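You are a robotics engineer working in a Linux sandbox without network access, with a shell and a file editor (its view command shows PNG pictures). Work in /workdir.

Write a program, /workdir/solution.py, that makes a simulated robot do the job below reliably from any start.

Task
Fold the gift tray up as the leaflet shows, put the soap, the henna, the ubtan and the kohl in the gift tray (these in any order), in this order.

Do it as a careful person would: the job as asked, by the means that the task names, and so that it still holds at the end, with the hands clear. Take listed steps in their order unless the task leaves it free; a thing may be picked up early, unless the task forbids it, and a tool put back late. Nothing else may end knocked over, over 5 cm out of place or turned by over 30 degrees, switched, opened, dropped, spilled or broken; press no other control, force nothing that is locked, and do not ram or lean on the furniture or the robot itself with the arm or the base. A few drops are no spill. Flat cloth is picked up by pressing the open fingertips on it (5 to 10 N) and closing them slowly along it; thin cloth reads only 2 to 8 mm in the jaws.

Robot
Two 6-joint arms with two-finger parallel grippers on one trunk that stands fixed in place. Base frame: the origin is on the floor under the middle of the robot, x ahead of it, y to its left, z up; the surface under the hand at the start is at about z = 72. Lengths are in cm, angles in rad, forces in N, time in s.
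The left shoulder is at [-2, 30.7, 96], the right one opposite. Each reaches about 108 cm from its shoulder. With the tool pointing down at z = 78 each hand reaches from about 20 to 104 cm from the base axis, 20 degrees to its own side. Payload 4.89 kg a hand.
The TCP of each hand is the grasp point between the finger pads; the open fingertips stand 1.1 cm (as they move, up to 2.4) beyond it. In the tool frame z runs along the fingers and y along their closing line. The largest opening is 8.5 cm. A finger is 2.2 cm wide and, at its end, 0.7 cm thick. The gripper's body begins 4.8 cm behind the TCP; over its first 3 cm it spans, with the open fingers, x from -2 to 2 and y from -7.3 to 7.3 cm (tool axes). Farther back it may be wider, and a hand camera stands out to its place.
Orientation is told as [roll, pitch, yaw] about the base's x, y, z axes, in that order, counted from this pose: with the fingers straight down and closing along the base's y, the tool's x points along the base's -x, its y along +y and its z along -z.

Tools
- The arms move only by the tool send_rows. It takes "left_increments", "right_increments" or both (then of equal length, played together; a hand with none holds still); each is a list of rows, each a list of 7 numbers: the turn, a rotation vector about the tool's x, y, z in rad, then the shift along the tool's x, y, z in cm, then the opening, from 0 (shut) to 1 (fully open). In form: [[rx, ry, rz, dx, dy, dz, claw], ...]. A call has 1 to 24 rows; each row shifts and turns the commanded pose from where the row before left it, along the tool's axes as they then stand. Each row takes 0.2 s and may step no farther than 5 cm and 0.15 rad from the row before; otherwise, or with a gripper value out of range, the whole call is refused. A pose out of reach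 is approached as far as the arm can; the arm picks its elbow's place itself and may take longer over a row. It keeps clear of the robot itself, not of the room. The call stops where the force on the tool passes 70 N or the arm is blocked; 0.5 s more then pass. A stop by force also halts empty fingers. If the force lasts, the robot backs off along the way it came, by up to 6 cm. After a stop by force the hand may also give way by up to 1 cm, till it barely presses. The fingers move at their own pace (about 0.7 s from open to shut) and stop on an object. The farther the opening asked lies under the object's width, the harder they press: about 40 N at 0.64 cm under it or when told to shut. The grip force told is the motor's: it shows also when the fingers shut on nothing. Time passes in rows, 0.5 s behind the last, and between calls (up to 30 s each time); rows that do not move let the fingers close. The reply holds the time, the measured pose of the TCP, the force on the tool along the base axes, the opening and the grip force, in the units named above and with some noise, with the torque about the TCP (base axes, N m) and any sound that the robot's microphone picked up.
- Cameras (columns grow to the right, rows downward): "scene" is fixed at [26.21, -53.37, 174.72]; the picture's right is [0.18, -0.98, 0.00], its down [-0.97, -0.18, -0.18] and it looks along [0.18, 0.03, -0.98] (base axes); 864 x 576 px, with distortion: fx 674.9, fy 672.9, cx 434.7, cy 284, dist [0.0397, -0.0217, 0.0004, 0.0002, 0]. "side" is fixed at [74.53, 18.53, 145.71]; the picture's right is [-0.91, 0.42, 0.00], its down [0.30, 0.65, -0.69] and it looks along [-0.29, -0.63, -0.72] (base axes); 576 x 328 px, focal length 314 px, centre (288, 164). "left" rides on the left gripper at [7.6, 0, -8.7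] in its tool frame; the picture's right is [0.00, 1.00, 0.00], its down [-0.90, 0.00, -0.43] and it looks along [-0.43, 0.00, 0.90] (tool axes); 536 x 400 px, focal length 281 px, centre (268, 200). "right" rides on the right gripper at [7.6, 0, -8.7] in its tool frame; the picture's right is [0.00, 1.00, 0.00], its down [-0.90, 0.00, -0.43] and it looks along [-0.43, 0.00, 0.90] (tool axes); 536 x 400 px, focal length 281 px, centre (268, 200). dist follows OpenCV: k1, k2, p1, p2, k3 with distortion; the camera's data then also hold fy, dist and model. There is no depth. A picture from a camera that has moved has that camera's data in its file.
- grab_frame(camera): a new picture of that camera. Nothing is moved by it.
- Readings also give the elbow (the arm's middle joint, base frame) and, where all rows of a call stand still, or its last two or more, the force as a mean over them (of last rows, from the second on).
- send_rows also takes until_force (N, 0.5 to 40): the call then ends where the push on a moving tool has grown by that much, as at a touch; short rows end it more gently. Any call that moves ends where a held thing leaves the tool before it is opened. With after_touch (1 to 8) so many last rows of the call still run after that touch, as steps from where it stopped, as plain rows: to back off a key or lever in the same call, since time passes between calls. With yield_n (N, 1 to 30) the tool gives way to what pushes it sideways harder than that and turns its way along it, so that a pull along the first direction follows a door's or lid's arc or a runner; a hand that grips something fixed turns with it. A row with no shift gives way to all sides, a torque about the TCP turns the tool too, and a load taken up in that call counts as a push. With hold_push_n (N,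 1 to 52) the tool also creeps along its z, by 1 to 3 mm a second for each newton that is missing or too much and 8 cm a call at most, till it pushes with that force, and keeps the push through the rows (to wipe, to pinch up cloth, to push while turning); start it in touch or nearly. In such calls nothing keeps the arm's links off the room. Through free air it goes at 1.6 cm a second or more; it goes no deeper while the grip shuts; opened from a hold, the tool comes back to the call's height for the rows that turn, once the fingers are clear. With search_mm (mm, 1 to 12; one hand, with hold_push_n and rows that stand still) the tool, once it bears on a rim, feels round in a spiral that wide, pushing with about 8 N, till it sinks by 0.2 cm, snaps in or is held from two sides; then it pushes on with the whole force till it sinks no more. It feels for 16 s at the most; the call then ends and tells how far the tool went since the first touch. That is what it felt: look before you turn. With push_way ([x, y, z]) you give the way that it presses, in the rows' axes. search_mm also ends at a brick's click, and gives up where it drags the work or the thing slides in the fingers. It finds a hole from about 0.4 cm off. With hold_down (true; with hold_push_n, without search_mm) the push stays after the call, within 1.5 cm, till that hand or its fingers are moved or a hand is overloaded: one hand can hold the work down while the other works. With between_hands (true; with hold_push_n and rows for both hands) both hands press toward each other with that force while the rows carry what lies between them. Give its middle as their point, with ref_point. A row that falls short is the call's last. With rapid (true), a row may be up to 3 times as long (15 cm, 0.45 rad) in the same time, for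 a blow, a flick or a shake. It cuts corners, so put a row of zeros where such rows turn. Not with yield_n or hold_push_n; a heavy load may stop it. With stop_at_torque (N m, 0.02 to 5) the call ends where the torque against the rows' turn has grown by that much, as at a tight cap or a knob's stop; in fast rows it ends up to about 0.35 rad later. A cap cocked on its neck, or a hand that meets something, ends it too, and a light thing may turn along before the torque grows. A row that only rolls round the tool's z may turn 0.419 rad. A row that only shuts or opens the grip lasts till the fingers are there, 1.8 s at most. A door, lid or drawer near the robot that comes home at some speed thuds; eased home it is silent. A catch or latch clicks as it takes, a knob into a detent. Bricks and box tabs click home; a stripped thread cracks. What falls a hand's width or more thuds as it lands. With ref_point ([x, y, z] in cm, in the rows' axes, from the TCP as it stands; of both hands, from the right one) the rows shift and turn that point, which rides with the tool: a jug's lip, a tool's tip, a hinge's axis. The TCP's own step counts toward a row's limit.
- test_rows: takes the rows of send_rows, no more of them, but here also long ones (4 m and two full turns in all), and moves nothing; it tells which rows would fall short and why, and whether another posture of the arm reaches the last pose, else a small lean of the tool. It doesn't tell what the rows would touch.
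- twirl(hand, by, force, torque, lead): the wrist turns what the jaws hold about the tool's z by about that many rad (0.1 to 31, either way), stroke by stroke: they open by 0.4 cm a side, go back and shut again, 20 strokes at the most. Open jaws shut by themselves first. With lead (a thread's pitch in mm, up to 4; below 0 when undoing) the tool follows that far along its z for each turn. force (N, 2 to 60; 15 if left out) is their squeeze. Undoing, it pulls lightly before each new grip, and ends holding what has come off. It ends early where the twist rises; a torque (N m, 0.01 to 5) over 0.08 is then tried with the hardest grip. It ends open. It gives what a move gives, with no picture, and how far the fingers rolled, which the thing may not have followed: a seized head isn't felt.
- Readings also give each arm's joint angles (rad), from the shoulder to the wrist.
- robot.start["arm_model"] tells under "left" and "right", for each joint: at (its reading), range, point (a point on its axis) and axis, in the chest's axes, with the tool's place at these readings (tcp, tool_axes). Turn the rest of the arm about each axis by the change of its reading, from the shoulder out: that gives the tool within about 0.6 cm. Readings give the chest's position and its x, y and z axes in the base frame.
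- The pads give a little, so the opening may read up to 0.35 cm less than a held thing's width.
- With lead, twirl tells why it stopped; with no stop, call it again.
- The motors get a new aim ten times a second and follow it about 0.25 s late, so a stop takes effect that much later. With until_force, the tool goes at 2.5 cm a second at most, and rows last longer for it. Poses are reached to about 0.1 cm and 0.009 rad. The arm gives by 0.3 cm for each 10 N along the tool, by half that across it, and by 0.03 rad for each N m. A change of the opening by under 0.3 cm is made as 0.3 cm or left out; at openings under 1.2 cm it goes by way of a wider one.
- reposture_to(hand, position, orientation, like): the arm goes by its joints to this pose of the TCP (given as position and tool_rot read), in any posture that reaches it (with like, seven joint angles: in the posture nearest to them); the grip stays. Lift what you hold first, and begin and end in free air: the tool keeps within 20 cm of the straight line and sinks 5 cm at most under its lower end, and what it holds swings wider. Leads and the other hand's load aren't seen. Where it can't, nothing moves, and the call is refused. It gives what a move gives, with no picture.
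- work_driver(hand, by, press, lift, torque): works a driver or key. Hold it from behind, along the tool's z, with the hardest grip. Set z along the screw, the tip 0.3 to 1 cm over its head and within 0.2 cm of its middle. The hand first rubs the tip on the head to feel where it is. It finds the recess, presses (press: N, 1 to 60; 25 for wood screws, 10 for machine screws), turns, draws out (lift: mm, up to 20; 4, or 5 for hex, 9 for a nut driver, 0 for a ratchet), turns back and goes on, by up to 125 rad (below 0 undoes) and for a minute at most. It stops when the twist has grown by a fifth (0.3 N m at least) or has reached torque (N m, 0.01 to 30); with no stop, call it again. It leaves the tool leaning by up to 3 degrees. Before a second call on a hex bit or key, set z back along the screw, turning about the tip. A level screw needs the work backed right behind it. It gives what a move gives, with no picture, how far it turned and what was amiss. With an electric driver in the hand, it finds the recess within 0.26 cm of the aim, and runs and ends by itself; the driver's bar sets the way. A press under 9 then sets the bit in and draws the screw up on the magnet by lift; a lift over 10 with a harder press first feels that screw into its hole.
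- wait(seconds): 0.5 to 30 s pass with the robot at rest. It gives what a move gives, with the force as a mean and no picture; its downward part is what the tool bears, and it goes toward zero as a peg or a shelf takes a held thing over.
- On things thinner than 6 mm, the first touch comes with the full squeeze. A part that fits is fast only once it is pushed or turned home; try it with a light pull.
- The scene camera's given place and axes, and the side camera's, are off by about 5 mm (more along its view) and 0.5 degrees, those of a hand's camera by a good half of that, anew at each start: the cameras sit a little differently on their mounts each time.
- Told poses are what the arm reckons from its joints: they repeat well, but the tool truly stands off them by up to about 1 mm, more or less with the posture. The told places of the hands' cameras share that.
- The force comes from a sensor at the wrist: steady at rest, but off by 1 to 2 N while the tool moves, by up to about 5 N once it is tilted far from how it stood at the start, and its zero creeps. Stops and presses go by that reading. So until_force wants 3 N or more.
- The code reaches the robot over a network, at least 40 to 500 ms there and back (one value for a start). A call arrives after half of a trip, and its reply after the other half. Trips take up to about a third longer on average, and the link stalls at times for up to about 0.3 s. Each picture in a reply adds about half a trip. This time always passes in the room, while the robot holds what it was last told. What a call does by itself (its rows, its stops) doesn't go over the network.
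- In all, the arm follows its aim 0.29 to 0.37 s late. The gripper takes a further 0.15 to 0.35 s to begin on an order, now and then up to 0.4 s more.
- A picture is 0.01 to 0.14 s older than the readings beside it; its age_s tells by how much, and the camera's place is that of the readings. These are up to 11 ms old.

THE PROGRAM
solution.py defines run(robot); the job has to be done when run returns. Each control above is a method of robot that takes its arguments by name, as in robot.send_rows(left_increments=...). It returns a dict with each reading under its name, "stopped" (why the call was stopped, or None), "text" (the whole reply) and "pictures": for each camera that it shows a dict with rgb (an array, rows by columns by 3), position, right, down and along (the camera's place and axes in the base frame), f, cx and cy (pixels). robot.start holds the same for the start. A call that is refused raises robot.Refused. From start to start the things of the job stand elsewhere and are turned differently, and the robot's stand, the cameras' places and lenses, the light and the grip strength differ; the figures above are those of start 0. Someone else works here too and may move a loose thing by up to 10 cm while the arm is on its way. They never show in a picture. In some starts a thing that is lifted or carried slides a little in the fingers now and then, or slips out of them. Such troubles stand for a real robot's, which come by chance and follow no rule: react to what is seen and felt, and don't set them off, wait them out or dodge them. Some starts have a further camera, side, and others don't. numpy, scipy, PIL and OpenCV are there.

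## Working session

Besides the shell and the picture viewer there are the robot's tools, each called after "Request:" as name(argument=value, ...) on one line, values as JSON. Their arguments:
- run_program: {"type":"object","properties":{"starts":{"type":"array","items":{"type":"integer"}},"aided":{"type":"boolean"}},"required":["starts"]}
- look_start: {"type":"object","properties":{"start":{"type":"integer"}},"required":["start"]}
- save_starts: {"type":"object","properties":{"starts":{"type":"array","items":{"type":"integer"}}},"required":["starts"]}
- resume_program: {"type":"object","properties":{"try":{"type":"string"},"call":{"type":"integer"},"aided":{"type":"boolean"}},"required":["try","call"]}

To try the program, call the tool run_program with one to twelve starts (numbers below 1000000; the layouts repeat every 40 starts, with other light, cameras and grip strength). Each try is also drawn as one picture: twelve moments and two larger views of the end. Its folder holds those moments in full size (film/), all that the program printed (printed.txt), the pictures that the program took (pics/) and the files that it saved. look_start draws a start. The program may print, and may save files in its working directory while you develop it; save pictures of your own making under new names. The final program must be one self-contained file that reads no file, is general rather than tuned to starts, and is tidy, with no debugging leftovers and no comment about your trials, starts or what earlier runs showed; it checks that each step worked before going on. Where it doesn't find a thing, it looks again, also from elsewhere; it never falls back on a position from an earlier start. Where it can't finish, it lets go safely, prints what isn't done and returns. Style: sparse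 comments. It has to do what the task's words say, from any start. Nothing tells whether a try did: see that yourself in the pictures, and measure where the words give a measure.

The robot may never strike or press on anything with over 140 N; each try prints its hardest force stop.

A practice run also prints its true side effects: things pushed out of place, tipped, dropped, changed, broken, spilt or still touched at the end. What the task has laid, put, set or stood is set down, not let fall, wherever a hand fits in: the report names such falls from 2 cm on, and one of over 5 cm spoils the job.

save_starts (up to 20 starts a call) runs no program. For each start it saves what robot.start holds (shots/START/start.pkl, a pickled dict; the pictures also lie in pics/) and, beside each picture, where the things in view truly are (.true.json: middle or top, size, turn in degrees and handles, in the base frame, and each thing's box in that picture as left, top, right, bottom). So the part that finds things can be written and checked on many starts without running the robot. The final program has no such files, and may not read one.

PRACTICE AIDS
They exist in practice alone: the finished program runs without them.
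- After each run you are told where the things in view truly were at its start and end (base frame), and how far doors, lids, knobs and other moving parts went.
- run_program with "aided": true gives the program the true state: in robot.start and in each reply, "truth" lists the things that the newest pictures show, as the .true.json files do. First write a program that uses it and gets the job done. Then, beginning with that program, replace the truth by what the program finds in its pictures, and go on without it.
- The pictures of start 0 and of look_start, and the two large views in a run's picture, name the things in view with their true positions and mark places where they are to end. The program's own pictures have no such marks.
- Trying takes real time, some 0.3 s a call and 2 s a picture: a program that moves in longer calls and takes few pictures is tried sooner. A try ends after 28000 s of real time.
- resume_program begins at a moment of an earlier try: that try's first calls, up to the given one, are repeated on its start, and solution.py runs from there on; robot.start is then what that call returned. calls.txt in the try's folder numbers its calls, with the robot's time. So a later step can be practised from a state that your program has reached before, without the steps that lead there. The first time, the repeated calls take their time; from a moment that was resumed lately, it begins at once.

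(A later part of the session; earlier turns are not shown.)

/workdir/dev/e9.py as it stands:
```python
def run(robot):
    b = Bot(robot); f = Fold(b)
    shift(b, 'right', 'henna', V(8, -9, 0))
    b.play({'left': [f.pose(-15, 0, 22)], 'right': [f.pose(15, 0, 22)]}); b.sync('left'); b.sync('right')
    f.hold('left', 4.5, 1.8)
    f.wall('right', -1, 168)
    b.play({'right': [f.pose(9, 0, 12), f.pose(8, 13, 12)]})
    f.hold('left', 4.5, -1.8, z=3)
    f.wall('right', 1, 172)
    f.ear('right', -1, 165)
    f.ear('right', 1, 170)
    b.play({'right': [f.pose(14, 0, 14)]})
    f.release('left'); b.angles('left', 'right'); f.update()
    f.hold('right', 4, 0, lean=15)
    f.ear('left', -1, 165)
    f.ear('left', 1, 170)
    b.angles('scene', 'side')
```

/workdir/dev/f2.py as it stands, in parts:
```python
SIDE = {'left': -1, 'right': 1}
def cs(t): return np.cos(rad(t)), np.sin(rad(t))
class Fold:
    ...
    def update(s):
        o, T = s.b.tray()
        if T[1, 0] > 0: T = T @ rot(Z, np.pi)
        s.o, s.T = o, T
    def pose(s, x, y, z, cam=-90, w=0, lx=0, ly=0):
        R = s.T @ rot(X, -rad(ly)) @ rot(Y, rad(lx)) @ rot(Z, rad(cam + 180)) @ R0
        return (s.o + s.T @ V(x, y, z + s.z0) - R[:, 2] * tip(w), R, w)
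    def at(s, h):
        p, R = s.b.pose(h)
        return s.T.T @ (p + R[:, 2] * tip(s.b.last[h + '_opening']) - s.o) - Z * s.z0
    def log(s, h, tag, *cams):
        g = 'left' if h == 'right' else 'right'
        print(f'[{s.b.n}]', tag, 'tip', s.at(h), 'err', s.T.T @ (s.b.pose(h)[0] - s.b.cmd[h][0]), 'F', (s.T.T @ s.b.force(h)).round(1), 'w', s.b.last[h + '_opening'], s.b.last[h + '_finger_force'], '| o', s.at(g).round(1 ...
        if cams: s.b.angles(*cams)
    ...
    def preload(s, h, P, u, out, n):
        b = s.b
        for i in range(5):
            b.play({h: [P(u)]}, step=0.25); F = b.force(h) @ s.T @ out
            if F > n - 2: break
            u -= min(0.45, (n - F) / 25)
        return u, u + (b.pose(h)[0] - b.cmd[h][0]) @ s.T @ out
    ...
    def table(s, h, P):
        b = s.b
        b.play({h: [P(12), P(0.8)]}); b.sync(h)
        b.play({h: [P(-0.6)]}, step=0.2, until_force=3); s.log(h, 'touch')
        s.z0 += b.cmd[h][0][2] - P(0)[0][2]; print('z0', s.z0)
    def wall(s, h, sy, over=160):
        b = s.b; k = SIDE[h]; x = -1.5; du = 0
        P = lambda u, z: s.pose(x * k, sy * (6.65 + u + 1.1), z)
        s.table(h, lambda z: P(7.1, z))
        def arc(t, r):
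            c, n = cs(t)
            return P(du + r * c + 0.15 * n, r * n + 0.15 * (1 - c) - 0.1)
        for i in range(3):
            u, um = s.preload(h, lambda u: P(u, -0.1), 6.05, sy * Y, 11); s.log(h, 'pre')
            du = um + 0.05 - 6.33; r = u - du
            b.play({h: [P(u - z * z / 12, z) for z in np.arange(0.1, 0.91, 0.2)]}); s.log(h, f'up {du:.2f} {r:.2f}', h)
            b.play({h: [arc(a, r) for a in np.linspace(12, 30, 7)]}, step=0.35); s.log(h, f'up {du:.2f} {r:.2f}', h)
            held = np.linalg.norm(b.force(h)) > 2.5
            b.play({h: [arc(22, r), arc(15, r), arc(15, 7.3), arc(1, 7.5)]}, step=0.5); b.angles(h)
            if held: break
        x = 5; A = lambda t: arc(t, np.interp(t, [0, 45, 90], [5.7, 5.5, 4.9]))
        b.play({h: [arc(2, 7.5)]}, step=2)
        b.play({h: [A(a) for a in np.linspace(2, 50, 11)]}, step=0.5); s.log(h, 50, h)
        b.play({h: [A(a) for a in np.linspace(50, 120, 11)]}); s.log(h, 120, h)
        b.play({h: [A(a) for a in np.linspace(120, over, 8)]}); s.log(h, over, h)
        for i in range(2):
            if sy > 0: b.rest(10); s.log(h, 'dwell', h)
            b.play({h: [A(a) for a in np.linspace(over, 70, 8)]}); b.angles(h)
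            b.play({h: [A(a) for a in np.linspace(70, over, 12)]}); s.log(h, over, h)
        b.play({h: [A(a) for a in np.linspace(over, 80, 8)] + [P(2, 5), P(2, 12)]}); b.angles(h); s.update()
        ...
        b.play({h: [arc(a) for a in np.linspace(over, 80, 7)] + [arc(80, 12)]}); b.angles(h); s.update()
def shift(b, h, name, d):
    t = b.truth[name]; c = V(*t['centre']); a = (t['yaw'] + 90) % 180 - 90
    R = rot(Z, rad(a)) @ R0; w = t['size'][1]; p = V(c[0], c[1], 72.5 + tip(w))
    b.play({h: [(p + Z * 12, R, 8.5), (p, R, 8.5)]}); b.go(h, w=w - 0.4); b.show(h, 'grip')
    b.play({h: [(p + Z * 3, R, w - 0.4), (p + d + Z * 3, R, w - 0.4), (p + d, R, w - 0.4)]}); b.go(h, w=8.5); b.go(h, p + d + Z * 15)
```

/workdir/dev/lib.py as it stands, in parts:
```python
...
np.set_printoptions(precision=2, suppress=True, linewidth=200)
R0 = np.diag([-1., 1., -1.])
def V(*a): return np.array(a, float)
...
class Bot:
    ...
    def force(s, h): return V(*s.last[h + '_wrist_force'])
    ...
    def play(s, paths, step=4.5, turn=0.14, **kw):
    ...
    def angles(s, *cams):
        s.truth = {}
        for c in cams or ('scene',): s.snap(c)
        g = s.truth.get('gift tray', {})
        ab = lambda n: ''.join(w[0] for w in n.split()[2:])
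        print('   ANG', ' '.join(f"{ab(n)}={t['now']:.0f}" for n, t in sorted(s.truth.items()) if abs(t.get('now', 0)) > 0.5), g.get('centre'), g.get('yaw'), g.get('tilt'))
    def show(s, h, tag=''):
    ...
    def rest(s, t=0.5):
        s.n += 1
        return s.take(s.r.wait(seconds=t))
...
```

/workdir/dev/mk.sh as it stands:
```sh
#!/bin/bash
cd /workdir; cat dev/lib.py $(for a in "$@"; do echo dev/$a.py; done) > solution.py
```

Request:
resume_program(try="026_start13", call=11, aided=true)

```text
start 13: the program ran to its end; ended at 97 s after 72 calls; force stops 0; side effects: gift tray is still touched; picture: runs/027_start13/film.png
truly, at the start (base frame, cm): gift tray middle [59.5, -19.4, 72.1], turned -51.0 degrees; soap middle [32.0, 5.9, 73.3], turned -109.0 degrees; gift tray inside top [59.8, -19.1, 72.3], turned -51.0 degrees; henna middle [69.1, -45.8, 73.1], turned -159.0 degrees; ubtan middle [53.8, 25.0, 73.5], turned -159.0 degrees; kohl middle [91.5, -38.4, 73.1], turned 4.0 degrees; gift tray left back ear middle [58.7, -2.8, 72.1], turned to 0.0 degrees (shut 90.0, open 0.0); gift tray left wall top middle [48.6, -5.7, 72.1], turned to 0.0 degrees (shut 90.0, open 0.0); gift tray left inner wall middle [46.5, -3.0, 72.1], turned to 0.0 degrees (shut 90.0, open 0.0); gift tray left outer wall middle [50.8, -8.4, 72.1], turned to 0.0 degrees (shut 90.0, open 0.0); gift tray back wall middle [67.2, -13.3, 72.1], turned to 0.0 degrees (shut 90.0, open 0.0); leaflet middle [86.2, -11.5, 85.3], turned -57.0 degrees; gift tray right front ear middle [60.3, -36.0, 72.1], turned to 0.0 degrees (shut 90.0, open 0.0); gift tray right wall top middle [70.4, -33.1, 72.1], turned to 0.0 degrees (shut 90.0, open 0.0); gift tray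 right inner wall middle [72.5, -35.7, 72.1], turned to 0.0 degrees (shut 90.0, open 0.0); gift tray right outer wall middle [68.2, -30.3, 72.1], turned to 0.0 degrees (shut 90.0, open 0.0)
truly, at the end (base frame, cm): gift tray middle [59.7, -19.3, 72.1], turned -51.0 degrees; soap middle [32.0, 5.9, 73.3], turned -109.0 degrees; gift tray inside top [60.0, -19.1, 72.3], turned -51.0 degrees; henna middle [77.2, -54.8, 73.1], turned -159.0 degrees; ubtan middle [53.8, 25.0, 73.5], turned -159.0 degrees; kohl middle [91.5, -38.4, 73.1], turned 4.0 degrees; gift tray front wall middle [52.0, -25.5, 72.4], turned to 3.9 degrees (shut 90.0, open 0.0); gift tray left outer wall middle [50.9, -8.4, 72.2], turned to 0.0 degrees (shut 90.0, open 0.0); gift tray right front ear middle [60.6, -35.9, 72.4], turned to 0.0 degrees (shut 90.0, open 0.0); gift tray back wall middle [67.3, -13.2, 72.2], turned to 0.0 degrees (shut 90.0, open 0.0); gift tray left back ear middle [58.7, -2.7, 72.2], turned to 0.0 degrees (shut 90.0, open 0.0); gift tray left wall top middle [48.7, -5.7, 72.2], turned to -0.0 degrees (shut 90.0, open 0.0); gift tray right outer wall middle [68.4, -30.2, 72.2], turned to 0.0 degrees (shut 90.0, open 0.0); gift tray left front ear middle [43.7, -14.9, 72.4], turned to 0.0 degrees (shut 90.0, open 0.0); gift tray left inner wall middle [46.5, -3.0, 72.2], turned to -0.0 degrees (shut 90.0, open 0.0); gift tray right wall top middle [70.6, -32.9, 72.2], turned to -0.0 degrees (shut 90.0, open 0.0)
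truly, parts that move: gift tray left back ear turns from 90 (shut) to 0 (open) degrees: 0 at the start, 0 to 0 on the way, 0 at the end; gift tray left wall top turns from 90 (shut) to 0 (open) degrees: 0 at the start, 0 to 0 on the way, -0 at the end; gift tray left inner wall turns from 90 (shut) to 0 (open) degrees: 0 at the start, 0 to 0 on the way, -0 at the end; gift tray left outer wall turns from 90 (shut) to 0 (open) degrees: 0 at the start, 0 to 0 on the way, 0 at the end; gift tray back wall turns from 90 (shut) to 0 (open) degrees: 0 at the start, 0 to 0 on the way, 0 at the end; gift tray right front ear turns from 90 (shut) to 0 (open) degrees: 0 at the start, 0 to 0 on the way, 0 at the end; gift tray right wall top turns from 90 (shut) to 0 (open) degrees: 0 at the start, 0 to 0 on the way, -0 at the end; gift tray right inner wall turns from 90 (shut) to 0 (open) degrees: 0 at the start, 0 to 0 on the way, 0 at the end
side 0 5.841808785563883 6.16843279728201
0.52 0.49 4.4 [ 1.5 -9.9 -1.7]
0.65 0.63 5.7 [ 1.2 -9.9 -2.1]
0.77 0.75 6.8 [ 1.8 -9.8 -1.9]
0.93 0.91 8.3 [  0.8 -11.9  -2. ]
1.08 1.08 9.8 [  0.8 -12.   -2.1]
1.22 1.23 11.2 [  0.7 -12.1  -2.1]
1.35 1.36 12.4 [  0.9 -11.7  -2.4]
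1.50 1.41 12.9 [  0.5 -11.1  -1.1]
1.86 0.00 0.0 [-0.2 -0.2 -0.5]
   ANG  [59.6, -19.4, 72.1] -51.0 0
side 3 5.87431482547188 6.194384712597734
0.51 0.51 4.6 [  2.  -10.4  -1.3]
0.66 0.67 6.1 [  2.  -11.2  -1.4]
0.78 0.78 7.1 [  1.5 -11.7  -1.5]
0.98 0.98 8.9 [  1.8 -10.9  -2.1]
1.07 1.06 9.6 [  2.2 -11.   -1.9]
1.21 1.21 11.0 [  1.4 -13.1  -2. ]
1.55 0.00 0.0 [-0.1 -0.  -0.5]
   ANG  [59.6, -19.4, 72.1] -51.0 0
pad 2.8 5.79296743308173 6.181426539188969
0.60 0.60 5.4 [  1.8 -11.3  -0.8]
0.75 0.73 6.6 [  2.3 -10.8  -1.4]
0.87 0.85 7.7 [  2.5 -10.6  -1.7]
1.03 1.00 9.1 [  2.5 -10.8  -1.6]
1.15 1.14 10.4 [  2.8 -10.6  -1.6]
1.34 1.32 12.0 [  2.5 -11.   -1.8]
1.43 1.41 12.9 [  2.7 -10.9  -2.1]
1.63 1.60 14.6 [  2.1 -10.9  -2.2]
1.74 1.74 16.0 [  2.1 -11.2  -1.9]
1.93 1.94 17.8 [  2.1 -10.9  -1.9]
2.07 2.07 19.1 [  1.9 -10.7  -1.7]
   ANG fw=4 [59.7, -19.3, 72.1] -51.0 0
```

```bash
cd /workdir; python - <<'EOF'
s=open('/workdir/dev/lib.py').read()
s=s.replace("R0 = np.diag","import builtins\ndef print(*a):\n    with open('log.txt', 'a') as f: builtins.print(*a, file=f)\nR0 = np.diag",1)
open('/workdir/dev/lib.py','w').write(s)
s=open('/workdir/dev/f2.py').read()
a=s.index("    def wall(s"); b=s.index("        x = 5;")
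s=s[:a]+'''    def prise(s, h, hinge, out, L, cam, top):
        b = s.b; c, n = cs(2.8)
        P = lambda u, z: s.pose(*(hinge + out * (u - 4.27 * c) + Z * (z + 4.27 * n + 0.03)), cam, 8.5, *(2.8 * out[:2]))
        s.table(h, lambda z: P(L + 0.9, z))
        for i in range(3):
            u, um = s.preload(h, lambda u: P(u, -0.1), L - 0.3, out, 12 if L < 8 else 8); s.log(h, 'pre')
            du = um + 0.05 - L; r = u - du
            arc = lambda t, r: P(du + r * cs(t)[0] + 0.15 * cs(t)[1], r * cs(t)[1] + 0.15 * (1 - cs(t)[0]))
            b.play({h: [arc(a, r) for a in np.linspace(0, top, 12)]}); s.log(h, f'up {du:.2f} {r:.2f}', h)
            held = np.linalg.norm(b.force(h)) > 2.5
            b.play({h: [arc(a * top, r) for a in (0.8, 0.6, 0.45)] + [arc(0.45 * top, L + 1.2)]}, step=0.7); b.angles(h)
            if held or L > 8: return du
            b.play({h: [P(L + 1.2, -0.1)]}, step=0.5)
        raise SystemExit
    def wall(s, h, sy, over=160):
        b = s.b; k = SIDE[h]
        du = s.prise(h, V(3.5 * k, sy * 6.65, 0), sy * Y, 6.33, -90 + 90 * k, 33)
        P = lambda u, z: s.pose(x * k, sy * (6.65 + u + 1.1), z)
        def arc(t, r):
            c, n = cs(t)
            return P(du + r * c + 0.15 * n, r * n + 0.15 * (1 - c) - 0.1)
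'''+s[b:]
s=s.replace("b.play({h: [arc(2, 7.5)]}, step=2)","b.play({h: [s.pose(5 * k, sy * 11, 5, -90 + 90 * k, 8.5), P(7.5, 5), arc(3, 7.5)]}, step=2)")
open('/workdir/dev/f2.py','w').write(s)
EOF
cat > dev/last.sh <<'EOF'
#!/bin/bash
cd /workdir; d=$(ls -d runs/* | tail -1); cat $(find $d -name log.txt) | sed 's/ w 0.0 [0-9.]* / /; s/  */ /g; s/\[ /[/g; s/ \]/]/g; s/, 72.1//' | awk '/^ ANG/{printf "%s",$0;next}{printf "\n%s",$0}' | cut -c1-${1:-260}; echo
EOF
dev/mk.sh f2 e9
```

```text
(no output)
```

Request:
run_program(starts=[13], aided=true)

```text
start 13: the program ran to its end; ended at 218 s after 115 calls; force stops 1, the hardest at 83 N; side effects: gift tray is still touched; picture: runs/028_start13/film.png
truly, at the start (base frame, cm): gift tray middle [59.5, -19.4, 72.1], turned -51.0 degrees; soap middle [32.0, 5.9, 73.3], turned -109.0 degrees; gift tray inside top [59.8, -19.1, 72.3], turned -51.0 degrees; henna middle [69.1, -45.8, 73.1], turned -159.0 degrees; ubtan middle [53.8, 25.0, 73.5], turned -159.0 degrees; kohl middle [91.5, -38.4, 73.1], turned 4.0 degrees; gift tray left back ear middle [58.7, -2.8, 72.1], turned to 0.0 degrees (shut 90.0, open 0.0); gift tray left wall top middle [48.6, -5.7, 72.1], turned to 0.0 degrees (shut 90.0, open 0.0); gift tray left inner wall middle [46.5, -3.0, 72.1], turned to 0.0 degrees (shut 90.0, open 0.0); gift tray left outer wall middle [50.8, -8.4, 72.1], turned to 0.0 degrees (shut 90.0, open 0.0); gift tray back wall middle [67.2, -13.3, 72.1], turned to 0.0 degrees (shut 90.0, open 0.0); leaflet middle [86.2, -11.5, 85.3], turned -57.0 degrees; gift tray right front ear middle [60.3, -36.0, 72.1], turned to 0.0 degrees (shut 90.0, open 0.0); gift tray right wall top middle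 [70.4, -33.1, 72.1], turned to 0.0 degrees (shut 90.0, open 0.0); gift tray right inner wall middle [72.5, -35.7, 72.1], turned to 0.0 degrees (shut 90.0, open 0.0); gift tray right outer wall middle [68.2, -30.3, 72.1], turned to 0.0 degrees (shut 90.0, open 0.0)
truly, at the end (base frame, cm): gift tray middle [58.1, -20.4, 72.1], turned -54.0 degrees; soap middle [32.0, 5.9, 73.3], turned -109.0 degrees; gift tray inside top [58.4, -20.1, 72.3], turned -54.0 degrees; henna middle [77.2, -54.8, 73.1], turned -159.0 degrees; ubtan middle [53.8, 25.0, 73.5], turned -159.0 degrees; kohl middle [91.5, -38.4, 73.1], turned 4.0 degrees; gift tray right front ear middle [61.1, -31.2, 75.4], turned to 89.7 degrees (shut 90.0, open 0.0); gift tray back wall middle [63.2, -16.7, 75.3], turned to 97.0 degrees (shut 90.0, open 0.0); gift tray front wall middle [52.5, -24.4, 75.3], turned to 84.9 degrees (shut 90.0, open 0.0); gift tray right outer wall middle [66.3, -31.7, 72.2], turned to 0.5 degrees (shut 90.0, open 0.0); gift tray right back ear middle [71.4, -27.4, 75.2], turned to -6.9 degrees (shut 90.0, open 0.0); gift tray left back ear middle [55.3, -5.8, 75.1], turned to 0.4 degrees (shut 90.0, open 0.0); gift tray right wall top middle [68.4, -34.5, 72.2], turned to 0.7 degrees (shut 90.0, open 0.0); gift tray left front ear middle [48.6, -14.0, 75.4], turned to 85.5 degrees (shut 90.0, open 0.0); gift tray left outer wall middle [49.9, -9.0, 72.1], turned to -0.0 degrees (shut 90.0, open 0.0); gift tray left wall top middle [47.9, -6.2, 72.2], turned to 0.5 degrees (shut 90.0, open 0.0)
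truly, parts that move: gift tray left back ear turns from 90 (shut) to 0 (open) degrees: 0 at the start, -78.9 to 16.8 on the way, 0.4 at the end; gift tray left wall top turns from 90 (shut) to 0 (open) degrees: 0 at the start, 0 to 8.2 on the way, 0.5 at the end; gift tray left inner wall turns from 90 (shut) to 0 (open) degrees: 0 at the start, 0 to 0.1 on the way, 0.1 at the end; gift tray left outer wall turns from 90 (shut) to 0 (open) degrees: 0 at the start, -10.3 to 2.9 on the way, -0 at the end; gift tray back wall turns from 90 (shut) to 0 (open) degrees: 0 at the start, 0 to 161.3 on the way, 97 at the end; gift tray right front ear turns from 90 (shut) to 0 (open) degrees: 0 at the start, -78.2 to 169.6 on the way, 89.7 at the end; gift tray right wall top turns from 90 (shut) to 0 (open) degrees: 0 at the start, 0 to 8.3 on the way, 0.7 at the end; gift tray right inner wall turns from 90 (shut) to 0 (open) degrees: 0 at the start, 0 to 0 on the way, -0 at the end
```

```bash
cd /workdir && dev/last.sh | sed 's/| o [^]]*\] [^]]*\]//'
```

```text
[2] grip right p [69.1 -45.75 74.64] err [-0. 0.05 0.02] rerr [0.003, -0.002, 0.005] w 5.01 4.6 F [0. 0.3 0.1] T [-0.01, 0.0, -0.02] g 16.7
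[10] hold [-8.5 7.7 0.] tip [-4.48 1.9 0.2] err [0.42 0.06 -0.02] F [0.4 -0.5 44.3] 
[12] touch tip [3.48 -9.62 0.21] err [0. 0. 0.] F [0.4 1. 1.7] w 8.52 0.5 
z0 -0.03540931649079937
[14] pre tip [3.44 -8.57 0.19] err [-0.05 -0.38 0.03] F [1.5 -11.1 3.4] w 8.55 0.8 
[15] up -0.11 5.90 tip [3.51 -7.63 3.37] err [0.02 -0.31 -0.13] F [0.3 -9.7 -0.1] w 8.55 1.1  ANG fw=30 [59.6, -19.4] -51.0 0 ANG fw=12 [59.6, -19.4] -51.0 0
[20] 50 tip [4.98 -11.41 4.] err [-0.01 -0.16 -0.11] F [-0.3 -4.4 -1.6]  ANG fw=54 [59.6, -19.4] -51.0 0
[22] 120 tip [4.99 -5.42 4.42] err [-0.01 -0.1 0.06] F [0.5 -3.6 2.]  ANG fw=119 [59.6, -19.4] -51.0 0
[24] 168 tip [5. -3.19 2.08] err [-0.01 -0.31 0.87] F [-1.3 -9. 14.9]  ANG fw=161 lfe=-75 rfe=-75 [59.6, -19.4] -51.0 0 ANG fw=84 lfe=-36 rfe=-36 [59.6, -19.4] -51.0 0
[28] 168 tip [5.03 -3.08 1.81] err [0.03 -0.19 0.6] F [-2.2 -11.7 18.1]  ANG fw=161 lfe=-78 rfe=-78 [59.6, -19.4] -51.0 0 ANG fw=90 lfe=-40 rfe=-40 [59.6, -19.4] -51.0 0
[32] 168 tip [5.05 -3.09 1.8] err [0.05 -0.21 0.59] F [-1.4 -12.5 18.3]  ANG fw=161 lfe=-78 rfe=-78 [59.6, -19.4] -51.0 0 ANG fw=93 lfe=-42 rfe=-42 [59.6, -19.4] -51.0 0
[40] hold [-9.1 8.9 0.] tip [-4.42 -1.77 0.26] err [0.46 0.06 -0.02] F [-0. -0.6 44.3] 
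[42] touch tip [3.47 9.66 0.25] err [0. 0. 0.] F [-1.3 -0.5 2.6] w 8.52 0.1 
z0 -0.03540931649079937
[44] pre tip [3.59 8.56 0.28] err [0.08 0.31 0.12] F [0.7 12.3 1.2] w 8.55 0.4 
[45] up -0.11 5.97 tip [3.53 7.35 3.48] err [0.03 -0.01 -0.05] F [-0. 0.4 -0.5] w 8.52 0.1  ANG bw=8 fw=92 lfe=-42 [59.4, -19.2] -51.0 0 ANG bw=8 fw=92 lfe=-42 [59.4, -19.2] -51.0 0
[51] pre tip [3.53 8.43 0.29] err [0.03 0.36 0.13] F [0. 13.9 0.8] w 8.55 0.0 
[52] up -0.24 5.92 tip [3.49 7.26 3.38] err [-0.01 0.08 -0.12] F [0.2 4.3 -3.2] w 8.52 0.1  ANG bw=38 fw=92 lfe=-42 [59.3, -19.2] -52.0 0 ANG bw=16 fw=92 lfe=-42 [59.3, -19.2] -52.0 0
[57] 50 tip [5. 11.23 4.04] err [0.01 0.13 -0.07] F [-0.5 4.2 -2.]  ANG bw=56 fw=92 lfe=-42 [59.3, -19.3] -52.0 0
[59] 120 tip [5. 5.37 4.5] err [0.01 0.2 0.14] F [0.1 4.6 0.4]  ANG bw=120 fw=92 lfe=-42 [59.3, -19.3] -52.0 0
[61] 172 tip [5. 3.27 2.38] err [-0. 0.58 1.51] F [-3. 9.7 24.]  ANG bw=161 fw=92 lbe=-75 lfe=-42 rbe=-75 rfe=-42 [59.3, -19.3] -52.0 0
[63] dwell tip [5.02 3.02 1.84] err [0.01 0.35 0.97] F [-2.9 6.3 19.5]  ANG bw=161 fw=92 lbe=-79 lfe=-42 rbe=-79 rfe=-42 [59.3, -19.3] -52.0 0 ANG bw=96 fw=92 lbe=-45 lfe=-42 rbe=-45 [59.3, -19.3] -52.0 0
[67] 172 tip [4.99 2.99 1.84] err [-0. 0.31 0.97] F [-4.7 7.2 20.7]  ANG bw=161 fw=92 lbe=-79 lfe=-42 rbe=-79 rfe=-42 [59.3, -19.3] -52.0 0
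[69] dwell tip [5. 2.97 1.84] err [0.01 0.29 0.97] F [-4.5 7.1 20.7]  ANG bw=161 fw=92 lbe=-79 lfe=-42 rbe=-79 rfe=-42 [59.3, -19.3] -52.0 0 ANG bw=97 fw=92 lbe=-45 lfe=-42 rbe=-45 [59.3, -19.3] -52.0 0
[73] 172 tip [5.03 3.02 1.84] err [0.03 0.34 0.97] F [-2.7 7.6 20.]  ANG bw=161 fw=92 lbe=-79 lfe=-42 rbe=-79 rfe=-42 [59.3, -19.3] -52.0 0 ANG bw=97 fw=92 lbe=-45 lfe=-42 rbe=-45 rfe=-42 [59.3, -19.3] -52.0 0
[78] ear tip [11.79 -2.35 4.61] err [0.16 0.02 0.12] F [5.5 -2.8 -0.3]  ANG bw=96 fw=92 lbe=-45 lfe=-42 rbe=-45 rfe=88 [59.6, -18.8] -49.0 0
[80] ear tip [6.73 -4.09 2.62] err [0.03 0.04 0.12] F [0.1 1.3 -0.5]  ANG bw=96 fw=83 lbe=-45 lfe=-42 rbe=-45 rfe=170 [59.6, -18.8] -49.0 0 ANG bw=96 fw=83 lbe=-45 lfe=-42 rfe=90 [59.6, -18.8] -49.0 0
[85] ear tip [12.48 2.9 5.27] err [0.79 0.51 0.77] F [19.1 16. 8.8]  ANG bw=127 fw=85 lbe=-45 lfe=-42 low=3 rbe=16 rfe=90 row=-10 rwt=8 [59.0, -19.1, 72.6] -52.0 2
 stopped in row 2 (left hand): the force on the tool passed its limit at 83 N (the readings are from after the stop); the commanded pose is now the measured one
[87] ear tip [11.99 2.54 4.88] err [0. 0. 0.] F [-1.4 -0.1 2.2]  ANG bw=130 fw=85 lbe=-45 lfe=-42 low=1 rfe=90 rwt=1 [58.9, -19.0] -52.0 0 ANG bw=97 fw=85 lbe=-45 lfe=-42 rbe=-2 rfe=90 [58.5, -19.8] -58.0 0 ANG lbe=-45 lfe=-42 rb
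[99] hold [-10.9 2.2 0.] tip [3.97 0.04 0.3] err [0.29 0.31 -0.] F [-1.2 -0.3 45.8] 
[101] ear tip [-11.73 -2.36 4.57] err [-0.09 0. 0.08] F [-1.5 -0.3 0.3]  ANG bw=97 fw=92 lbe=-45 lfe=94 rbe=-2 rfe=90 [58.5, -19.8] -58.0 0
[103] ear tip [-6.78 -4.16 2.5] err [-0.07 -0.05 0.] F [-0.8 1.3 0.2]  ANG bw=97 fw=87 lbe=-45 lfe=162 rbe=-2 rfe=90 rwt=1 [58.5, -19.8] -58.0 0 ANG bw=97 fw=85 lbe=-45 lfe=86 rbe=-2 rfe=90 rwt=1 [58.5, -19.8] -58.0 0
[108] ear tip [-12.26 2.99 4.93] err [-0.57 0.61 0.44] F [-21.1 16.8 10.8] w 0.15 18.0  ANG bw=127 fw=85 lbe=16 lfe=86 low=-10 lwt=8 rbe=-4 rfe=90 row=3 [58.2, -20.4, 72.6] -55.0 2
[110] ear tip [-6.55 4.47 2.58] err [-0.06 -0.04 0.08] F [-1. -0.1 2.8]  ANG bw=136 fw=85 lbe=-8 lfe=86 rbe=-7 rfe=90 rwt=1 [58.1, -20.4] -54.0 0 ANG bw=97 fw=85 lfe=86 rbe=-7 rfe=90 rwt=1 [58.1, -20.4] -54.0 0 ANG bw=97 fw=85 l
```

```bash
cd /workdir; python - <<'EOF'
s=open('/workdir/dev/f2.py').read()
a=s.index("        b.play({h: [A(a) for a in np.linspace(2, 50"); b=s.index("def shift(")
s=s[:a]+'''        b.play({h: [A(a) for a in np.linspace(2, over, 23)]}); b.rest(8); s.log(h, over, h)
        b.play({h: [A(a) for a in np.linspace(over, 70, 8)] + [P(2.5, 5), P(2.5, 12)]}); b.angles(h); s.update()
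    def ear(s, h, sy, over=165):
        b = s.b; k = SIDE[h]
        def arc(t, z=2.5, r=4.5):
            c, n = cs(t)
            off = 1.1 * abs(c) + 0.75 * abs(n) + 0.15
            return s.pose(k * (10.48 + r * c + off * n), sy * (6.65 - r * n + off * c), z, lx=k * 11 * n, ly=sy * 7 * c)
        b.play({h: [arc(-45, 12), arc(-45)]})
        b.play({h: [arc(a) for a in np.linspace(-35, 60, 10)]}); s.log(h, 'ear', h)
        b.play({h: [arc(a) for a in np.linspace(60, over, 10)]}); b.rest(7); s.log(h, 'ear', h)
        b.play({h: [arc(a) for a in np.linspace(over, 75, 7)] + [arc(75, 12)]}); b.angles(h); s.update()
'''+s[b:]
open('/workdir/dev/f2.py','w').write(s)
EOF
sed -i "s/-1, 168/-1, 144/; s/1, 172/1, 148/; s/-1, 165/-1, 145/; s/ 1, 170/ 1, 150/" dev/e9.py; dev/mk.sh f2 e9
```

```text
(no output)
```

Request:
run_program(starts=[13], aided=true)

```text
start 13: the program ran to its end; ended at 201 s after 87 calls; force stops 0; side effects: gift tray is still touched; picture: runs/029_start13/film.png
truly, at the start (base frame, cm): gift tray middle [59.5, -19.4, 72.1], turned -51.0 degrees; soap middle [32.0, 5.9, 73.3], turned -109.0 degrees; gift tray inside top [59.8, -19.1, 72.3], turned -51.0 degrees; henna middle [69.1, -45.8, 73.1], turned -159.0 degrees; ubtan middle [53.8, 25.0, 73.5], turned -159.0 degrees; kohl middle [91.5, -38.4, 73.1], turned 4.0 degrees; gift tray left back ear middle [58.7, -2.8, 72.1], turned to 0.0 degrees (shut 90.0, open 0.0); gift tray left wall top middle [48.6, -5.7, 72.1], turned to 0.0 degrees (shut 90.0, open 0.0); gift tray left inner wall middle [46.5, -3.0, 72.1], turned to 0.0 degrees (shut 90.0, open 0.0); gift tray left outer wall middle [50.8, -8.4, 72.1], turned to 0.0 degrees (shut 90.0, open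 0.0); gift tray back wall middle [67.2, -13.3, 72.1], turned to 0.0 degrees (shut 90.0, open 0.0); leaflet middle [86.2, -11.5, 85.3], turned -57.0 degrees; gift tray right front ear middle [60.3, -36.0, 72.1], turned to 0.0 degrees (shut 90.0, open 0.0); gift tray right wall top middle [70.4, -33.1, 72.1], turned to 0.0 degrees (shut 90.0, open 0.0); gift tray right inner wall middle [72.5, -35.7, 72.1], turned to 0.0 degrees (shut 90.0, open 0.0); gift tray right outer wall middle [68.2, -30.3, 72.1], turned to 0.0 degrees (shut 90.0, open 0.0)
truly, at the end (base frame, cm): gift tray middle [59.2, -19.0, 72.1], turned -52.0 degrees; soap middle [32.0, 5.9, 73.3], turned -109.0 degrees; gift tray inside top [59.5, -18.7, 72.3], turned -52.0 degrees; henna middle [77.1, -54.9, 73.1], turned -159.0 degrees; ubtan middle [53.8, 25.0, 73.5], turned -159.0 degrees; kohl middle [91.5, -38.4, 73.1], turned 4.0 degrees; gift tray right front ear middle [62.6, -30.1, 75.6], turned to 82.6 degrees (shut 90.0, open 0.0); gift tray right back ear middle [69.2, -24.8, 75.6], turned to 84.4 degrees (shut 90.0, open 0.0); gift tray front wall middle [53.6, -23.4, 75.3], turned to 80.4 degrees (shut 90.0, open 0.0); gift tray back wall middle [64.8, -14.5, 75.3], turned to 80.9 degrees (shut 90.0, open 0.0); gift tray right outer wall middle [67.9, -30.0, 72.2], turned to 0.0 degrees (shut 90.0, open 0.0); gift tray left back ear middle [55.8, -8.0, 75.6], turned to 85.9 degrees (shut 90.0, open 0.0); gift tray right wall top middle [70.0, -32.7, 72.2], turned to -0.0 degrees (shut 90.0, open 0.0); gift tray left front ear middle [49.1, -13.1, 75.6], turned to 82.6 degrees (shut 90.0, open 0.0); gift tray left outer wall middle [50.5, -8.0, 72.2], turned to 0.0 degrees (shut 90.0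, open 0.0); gift tray left wall top middle [48.3, -5.3, 72.2], turned to -0.0 degrees (shut 90.0, open 0.0)
truly, parts that move: gift tray left back ear turns from 90 (shut) to 0 (open) degrees: 0 at the start, -18.7 to 145.5 on the way, 85.9 at the end; gift tray left wall top turns from 90 (shut) to 0 (open) degrees: 0 at the start, 0 to 0 on the way, -0 at the end; gift tray left inner wall turns from 90 (shut) to 0 (open) degrees: 0 at the start, 0 to 0 on the way, -0 at the end; gift tray left outer wall turns from 90 (shut) to 0 (open) degrees: 0 at the start, 0 to 0 on the way, 0 at the end; gift tray back wall turns from 90 (shut) to 0 (open) degrees: 0 at the start, 0 to 143.1 on the way, 80.9 at the end; gift tray right front ear turns from 90 (shut) to 0 (open) degrees: 0 at the start, -13.5 to 140.6 on the way, 82.6 at the end; gift tray right wall top turns from 90 (shut) to 0 (open) degrees: 0 at the start, 0 to 0 on the way, -0 at the end; gift tray right inner wall turns from 90 (shut) to 0 (open) degrees: 0 at the start, 0 to 0 on the way, -0 at the end
```

```bash
cd /workdir && dev/last.sh | sed 's/| o [^]]*\] [^]]*\]//' | grep -v 'z0\|touch\|grip'
```

```text
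[10] hold [-8.6 7.2 0.] tip [-4.34 1.78 0.23] err [0.4 0.09 -0.02] F [1.7 -0.7 44.3] 
[14] pre tip [3.53 -8.57 0.2] err [0.04 -0.42 0.04] F [1.4 -11.2 4.5] w 8.55 1.1 
[15] up -0.11 5.86 tip [3.56 -7.64 3.38] err [0.06 -0.37 -0.09] F [0.2 -9. -0.8] w 8.55 1.3  ANG fw=30 [59.6, -19.4] -51.0 0 ANG fw=12 [59.6, -19.4] -51.0 0
[21] 144 tip [5.05 -3.89 3.28] err [0.05 -0.14 0.23] F [-2.1 -6.1 5.5]  ANG fw=141 lfe=-14 rfe=-14 [59.6, -19.4] -51.0 0 ANG fw=84 lfe=-1 rfe=-1 [59.6, -19.4] -51.0 0
[29] hold [-9.1 8.8 0.] tip [-4.5 -1.8 0.22] err [0.47 0.06 -0.02] F [3.3 -1.5 43.6] 
[34] pre tip [3.53 8.61 0.23] err [0.02 0.39 0.08] F [-1.5 12.1 0.7] w 8.55 0.2 
[35] up -0.07 5.89 tip [3.54 7.59 3.55] err [0.03 0.25 0.06] F [0.6 9.9 -0.1] w 8.55 0.0  ANG bw=32 fw=84 lfe=-1 [59.4, -19.2] -51.0 0 ANG bw=13 fw=84 lfe=-1 [59.4, -19.2] -51.0 0
[41] 148 tip [4.98 3.83 3.15] err [-0.03 0.22 0.38] F [-1.4 4.7 8.1]  ANG bw=143 fw=84 lbe=-19 lfe=-1 rbe=-19 rfe=-1 [59.3, -19.2] -52.0 0 ANG bw=85 fw=84 lbe=-7 lfe=-1 rbe=-7 [59.3, -19.2] -52.0 0
[46] ear tip [13.96 -3.48 2.52] err [0.05 -0.04 0.02] F [-0.4 -1. -1.4]  ANG bw=85 fw=90 lbe=-7 lfe=-1 rbe=-7 rfe=59 [59.3, -19.2] -52.0 0
[49] ear tip [7.69 -2.85 2.52] err [0.04 -0. 0.02] F [-0.6 1.1 -0.4]  ANG bw=85 fw=83 lbe=-7 lfe=-1 rbe=-7 rfe=140 [59.3, -19.2] -52.0 0 ANG bw=85 fw=81 lbe=-7 lfe=-1 rbe=-7 rfe=83 [59.3, -19.2] -52.0 0
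[54] ear tip [13.93 3.45 2.53] err [0.03 0.03 0.03] F [-0.4 1.7 -0.9]  ANG bw=91 fw=81 lbe=-7 lfe=-1 rbe=59 rfe=83 [59.3, -19.2] -52.0 0
[57] ear tip [7.33 3.14 2.59] err [0.01 0.03 0.09] F [0.2 -0.2 -0.4]  ANG bw=82 fw=81 lbe=-7 lfe=-1 rbe=143 rfe=83 [59.3, -19.2] -52.0 0 ANG bw=81 fw=81 lbe=-7 lfe=-1 rbe=84 rfe=83 [59.3, -19.2] -52.0 0 ANG lbe=-7 lfe=-1 rbe=84 
[69] hold [-12.8 0.3 0.] tip [4.04 -0.07 0.29] err [0.31 0.36 0.01] F [-1.2 1.1 44.3] 
[71] ear tip [-13.86 -3.45 2.47] err [0.04 -0.01 -0.03] F [-1.2 -0.9 -0.3]  ANG bw=81 fw=89 lbe=-7 lfe=62 rbe=84 rfe=83 [59.2, -19.0] -52.0 0
[74] ear tip [-7.61 -2.83 2.55] err [0.04 0.03 0.05] F [-0.6 0.6 0.1]  ANG bw=81 fw=82 lbe=-7 lfe=140 rbe=84 rfe=83 [59.2, -19.0] -52.0 0 ANG bw=81 fw=80 lbe=-7 lfe=83 rbe=84 rfe=83 [59.2, -19.0] -52.0 0
[79] ear tip [-13.83 3.4 2.49] err [0.07 -0.03 -0.01] F [-0.7 1.5 0.4]  ANG bw=91 fw=80 lbe=61 lfe=83 rbe=84 rfe=83 [59.2, -19.0] -52.0 0
[82] ear tip [-7.29 3.1 2.54] err [0.03 -0.03 0.04] F [-1.2 -0.2 0.1]  ANG bw=82 fw=80 lbe=145 lfe=83 rbe=84 rfe=83 [59.2, -19.0] -52.0 0 ANG bw=81 fw=80 lbe=86 lfe=83 rbe=84 rfe=83 [59.2, -19.0] -52.0 0 ANG bw=81 fw=80 lbe=86 lfe
```

```bash
cd /workdir; cat > dev/e11.py <<'EOF'
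def end(s, h):
    b = s.b; k = SIDE[h]; g = 'left' if h == 'right' else 'right'; own = -90 + 90 * k
    b.play({h: [s.pose(k * 20, 0, 12)]})
    du = s.prise(h, V(10.83 * k, 0, 0), k * X, 13.2, -90, 25); s.update()
    P = lambda u, z, cam=own, w=0: s.pose(k * (10.83 + u), 0, z, cam, w)
    def A(t):
        r = np.interp(t, [10, 30, 60, 90], [12.4, 12, 11.2, 10.6]); c, n = cs(t)
        return P(1.1 + r * c + 0.15 * n, 0.15 + r * n - 0.15 * c)
    def roll(t, d):
        (c, n), (c2, n2) = cs(t), cs(t / 2)
        return -0.67 * n2 - d * n + 0.15 * c, 6.46 + 0.67 * c2 + d * c + 0.15 * n
    b.play({h: [P(12, 8, -90, 8.5), P(15.2, 8), P(15.2, 0.8)]})
    for t0, t1 in ((4, 30), (30, 60), (60, 90)):
        b.play({h: [A(t) for t in np.linspace(t0, t1, 7)]}); s.log(h, t1, h)
    for t0, t1 in ((0, 45), (45, 90)):
        b.play({h: [P(roll(t, 3.5)[0] + 1.1, roll(t, 3.5)[1]) for t in np.linspace(t0, t1, 7)]}); s.log(h, f'roll {t1}', h)
    b.play({h: [P(-2.87, 7.08, -90)]}); s.log(h, 'spin', h)
    b.play({h: [P(-2.87, 7.08, -90, 2), P(-2.87, 7.08, -90, 4), P(-1.8, 7.08, -90, 5.4)]}); s.log(h, 'open', h, g)
def run(robot):
    b = Bot(robot); f = Fold(b)
    end(f, 'left')
    b.angles('scene', 'side')
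EOF
dev/mk.sh f2 e11
```

```text
(no output)
```

Request:
resume_program(try="029_start13", call=85, aided=true)

```text
start 13: the program ran to its end; ended at 238 s after 26 calls; force stops 0; side effects: gift tray is still touched; picture: runs/030_start13/film.png
truly, at the start (base frame, cm): gift tray middle [59.5, -19.4, 72.1], turned -51.0 degrees; soap middle [32.0, 5.9, 73.3], turned -109.0 degrees; gift tray inside top [59.8, -19.1, 72.3], turned -51.0 degrees; henna middle [69.1, -45.8, 73.1], turned -159.0 degrees; ubtan middle [53.8, 25.0, 73.5], turned -159.0 degrees; kohl middle [91.5, -38.4, 73.1], turned 4.0 degrees; gift tray left back ear middle [58.7, -2.8, 72.1], turned to 0.0 degrees (shut 90.0, open 0.0); gift tray left wall top middle [48.6, -5.7, 72.1], turned to 0.0 degrees (shut 90.0, open 0.0); gift tray left inner wall middle [46.5, -3.0, 72.1], turned to 0.0 degrees (shut 90.0, open 0.0); gift tray left outer wall middle [50.8, -8.4, 72.1], turned to 0.0 degrees (shut 90.0, open 0.0); gift tray back wall middle [67.2, -13.3, 72.1], turned to 0.0 degrees (shut 90.0, open 0.0); leaflet middle [86.2, -11.5, 85.3], turned -57.0 degrees; gift tray right front ear middle [60.3, -36.0, 72.1], turned to 0.0 degrees (shut 90.0, open 0.0); gift tray right wall top middle [70.4, -33.1, 72.1], turned to 0.0 degrees (shut 90.0, open 0.0); gift tray right inner wall middle [72.5, -35.7, 72.1], turned to 0.0 degrees (shut 90.0, open 0.0); gift tray right outer wall middle [68.2, -30.3, 72.1], turned to 0.0 degrees (shut 90.0, open 0.0)
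truly, at the end (base frame, cm): gift tray middle [59.2, -19.0, 72.1], turned -52.0 degrees; soap middle [32.0, 5.9, 73.3], turned -109.0 degrees; gift tray inside top [59.5, -18.7, 72.3], turned -52.0 degrees; henna middle [77.1, -54.9, 73.1], turned -159.0 degrees; ubtan middle [53.8, 25.0, 73.5], turned -159.0 degrees; kohl middle [91.5, -38.4, 73.1], turned 4.0 degrees; gift tray left back ear middle [55.8, -8.0, 75.6], turned to 85.9 degrees (shut 90.0, open 0.0); gift tray left front ear middle [49.1, -13.1, 75.6], turned to 82.6 degrees (shut 90.0, open 0.0); gift tray right front ear middle [62.6, -30.1, 75.6], turned to 82.6 degrees (shut 90.0, open 0.0); gift tray right back ear middle [69.2, -24.8, 75.6], turned to 84.4 degrees (shut 90.0, open 0.0); gift tray front wall middle [53.6, -23.4, 75.3], turned to 80.4 degrees (shut 90.0, open 0.0); gift tray back wall middle [64.8, -14.5, 75.3], turned to 80.9 degrees (shut 90.0, open 0.0); gift tray right outer wall middle [67.9, -30.0, 72.2], turned to 0.0 degrees (shut 90.0, open 0.0); gift tray left outer wall middle [50.5, -8.0, 72.2], turned to 0.3 degrees (shut 90.0, open 0.0); gift tray left wall top middle [48.3, -5.3, 72.2], turned to -0.3 degrees (shut 90.0, open 0.0); gift tray right wall top middle [70.0, -32.7, 72.2], turned to -0.0 degrees (shut 90.0, open 0.0)
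truly, parts that move: gift tray left back ear turns from 90 (shut) to 0 (open) degrees: 0 at the start, -18.7 to 145.5 on the way, 85.9 at the end; gift tray left wall top turns from 90 (shut) to 0 (open) degrees: 0 at the start, -0.3 to 0 on the way, -0.3 at the end; gift tray left inner wall turns from 90 (shut) to 0 (open) degrees: 0 at the start, -0.1 to 0 on the way, -0.1 at the end; gift tray left outer wall turns from 90 (shut) to 0 (open) degrees: 0 at the start, 0 to 0.3 on the way, 0.3 at the end; gift tray back wall turns from 90 (shut) to 0 (open) degrees: 0 at the start, 0 to 143.1 on the way, 80.9 at the end; gift tray right front ear turns from 90 (shut) to 0 (open) degrees: 0 at the start, -13.5 to 140.6 on the way, 82.6 at the end; gift tray right wall top turns from 90 (shut) to 0 (open) degrees: 0 at the start, 0 to 0 on the way, -0 at the end; gift tray right inner wall turns from 90 (shut) to 0 (open) degrees: 0 at the start, 0 to 0 on the way, -0 at the end
```

```bash
cd /workdir && dev/last.sh | sed 's/| o [^]]*\] [^]]*\]//' ; ls runs/030*/pics | grep png | tail
```

```text
[3] touch tip [-20.67 -0.04 0.16] err [0. 0. 0.] F [-1.4 0.1 1.1] w 8.52 1.2 
z0 -0.08540931649079653
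[4] pre tip [-19.66 0.04 0.21] err [-0.19 0.04 0.06] F [-6.4 -0.4 3.7] w 8.52 1.7 
[5] up -0.06 12.96 tip [-18.3 0.06 5.69] err [0.02 0.06 -0.03] F [-0.4 0.7 -0.1] w 8.49 0.0  ANG bw=81 fw=80 lbe=86 lfe=83 rbe=84 rfe=83 [59.2, -19.0] -52.0 0 ANG bw=81 fw=80 lbe=86 lfe=83 rbe=84 rfe=83 [59.2, -19.0] -52.0 0
[10] 30 tip [-22.4 0.09 6.02] err [-0. 0.09 0.] F [-0.5 0.5 -0.7]  ANG bw=81 fw=80 lfe=83 rbe=84 rfe=83 [59.2, -19.0] -52.0 0
[12] 60 tip [-17.69 0.01 9.73] err [-0.03 0.01 -0.04] F [-0.7 0.1 -0.6]  ANG bw=81 fw=80 lbe=86 lfe=83 rbe=84 rfe=83 [59.2, -19.0] -52.0 0
[14] 90 tip [-12.1 0.06 10.72] err [-0.02 0.06 -0.03] F [-0.5 0.2 -0.4]  ANG bw=81 fw=80 lbe=86 lfe=83 rbe=84 rfe=83 [59.2, -19.0] -52.0 0
[16] roll 45 tip [-9.31 0.07 9.67] err [0.01 0.07 0.01] F [-0.9 0.1 -0.3]  ANG bw=81 fw=80 lbe=86 lfe=83 rbe=84 rfe=83 [59.2, -19.0] -52.0 0
[18] roll 90 tip [-7.92 0.05 7.08] err [0.04 0.04 0.] F [-0.1 -0.2 -0.2]  ANG bw=81 fw=80 lbe=86 lfe=83 rbe=84 rfe=83 [59.2, -19.0] -52.0 0
[20] spin tip [-7.94 0.05 7.11] err [0.01 0.06 0.03] F [-0.5 0.5 -0.2]  ANG bw=81 fw=80 lbe=86 lfe=83 rbe=84 rfe=83 [59.2, -19.0] -52.0 0
[22] open tip [-9.06 0.06 7.1] err [-0.05 0.06 0.] F [-0.7 0.2 0.] w 5.49 0.0  ANG bw=81 fw=80 lbe=86 lfe=83 rbe=84 rfe=83 [59.2, -19.0] -52.0 0 ANG bw=81 fw=80 lbe=86 lfe=83 rbe=84 rfe=83 [59.2, -19.0] -52.0 0

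123_left.png
126_left.png
128_left.png
130_left.png
132_left.png
135_left.png
137_left.png
138_right.png
139_scene.png
140_side.png
```

```bash
cd /workdir && python - <<'EOF'
s=open('/workdir/dev/lib.py').read()
s=s.replace("if abs(t.get('now', 0)) > 0.5)","if abs(t.get('now', 0)) > 0.5 and not (s.skip and s.skip in n))").replace("s.n = 0","s.n = 0; s.skip = ''")
open('/workdir/dev/lib.py','w').write(s)
EOF
cat > dev/e10.py <<'EOF'
def run(robot):
    b = Bot(robot); s = f = Fold(b); h = 'left'; b.skip = 'ear'
    c, n = cs(2.8); out = -X; hinge = V(-10.83, 0, 0); L = 13.2
    P = lambda u, z: s.pose(*(hinge + out * (u - 4.27 * c) + Z * (z + 4.27 * n + 0.03)), -90, 8.5, *(2.8 * out[:2]))
    b.play({h: [s.pose(-20, 0, 12)]})
    s.table(h, lambda z: P(L + 0.9, z))
    u, um = f.preload(h, lambda u: P(u, -0.1), L - 0.3, out, 12); z0 = f.at(h)[2]
    print(u, um); s.log(h, 'pre', h)
    for z in (0.1, 0.2, 0.3, 0.5, 0.8, 1.2, 1.6, 2.2, 3, 4, 5):
        b.play({h: [P(np.sqrt(u * u - z * z), z)]}, step=0.3); s.log(h, z, h, 'side')
EOF
dev/mk.sh f2 e10
```

```text
(no output)
```

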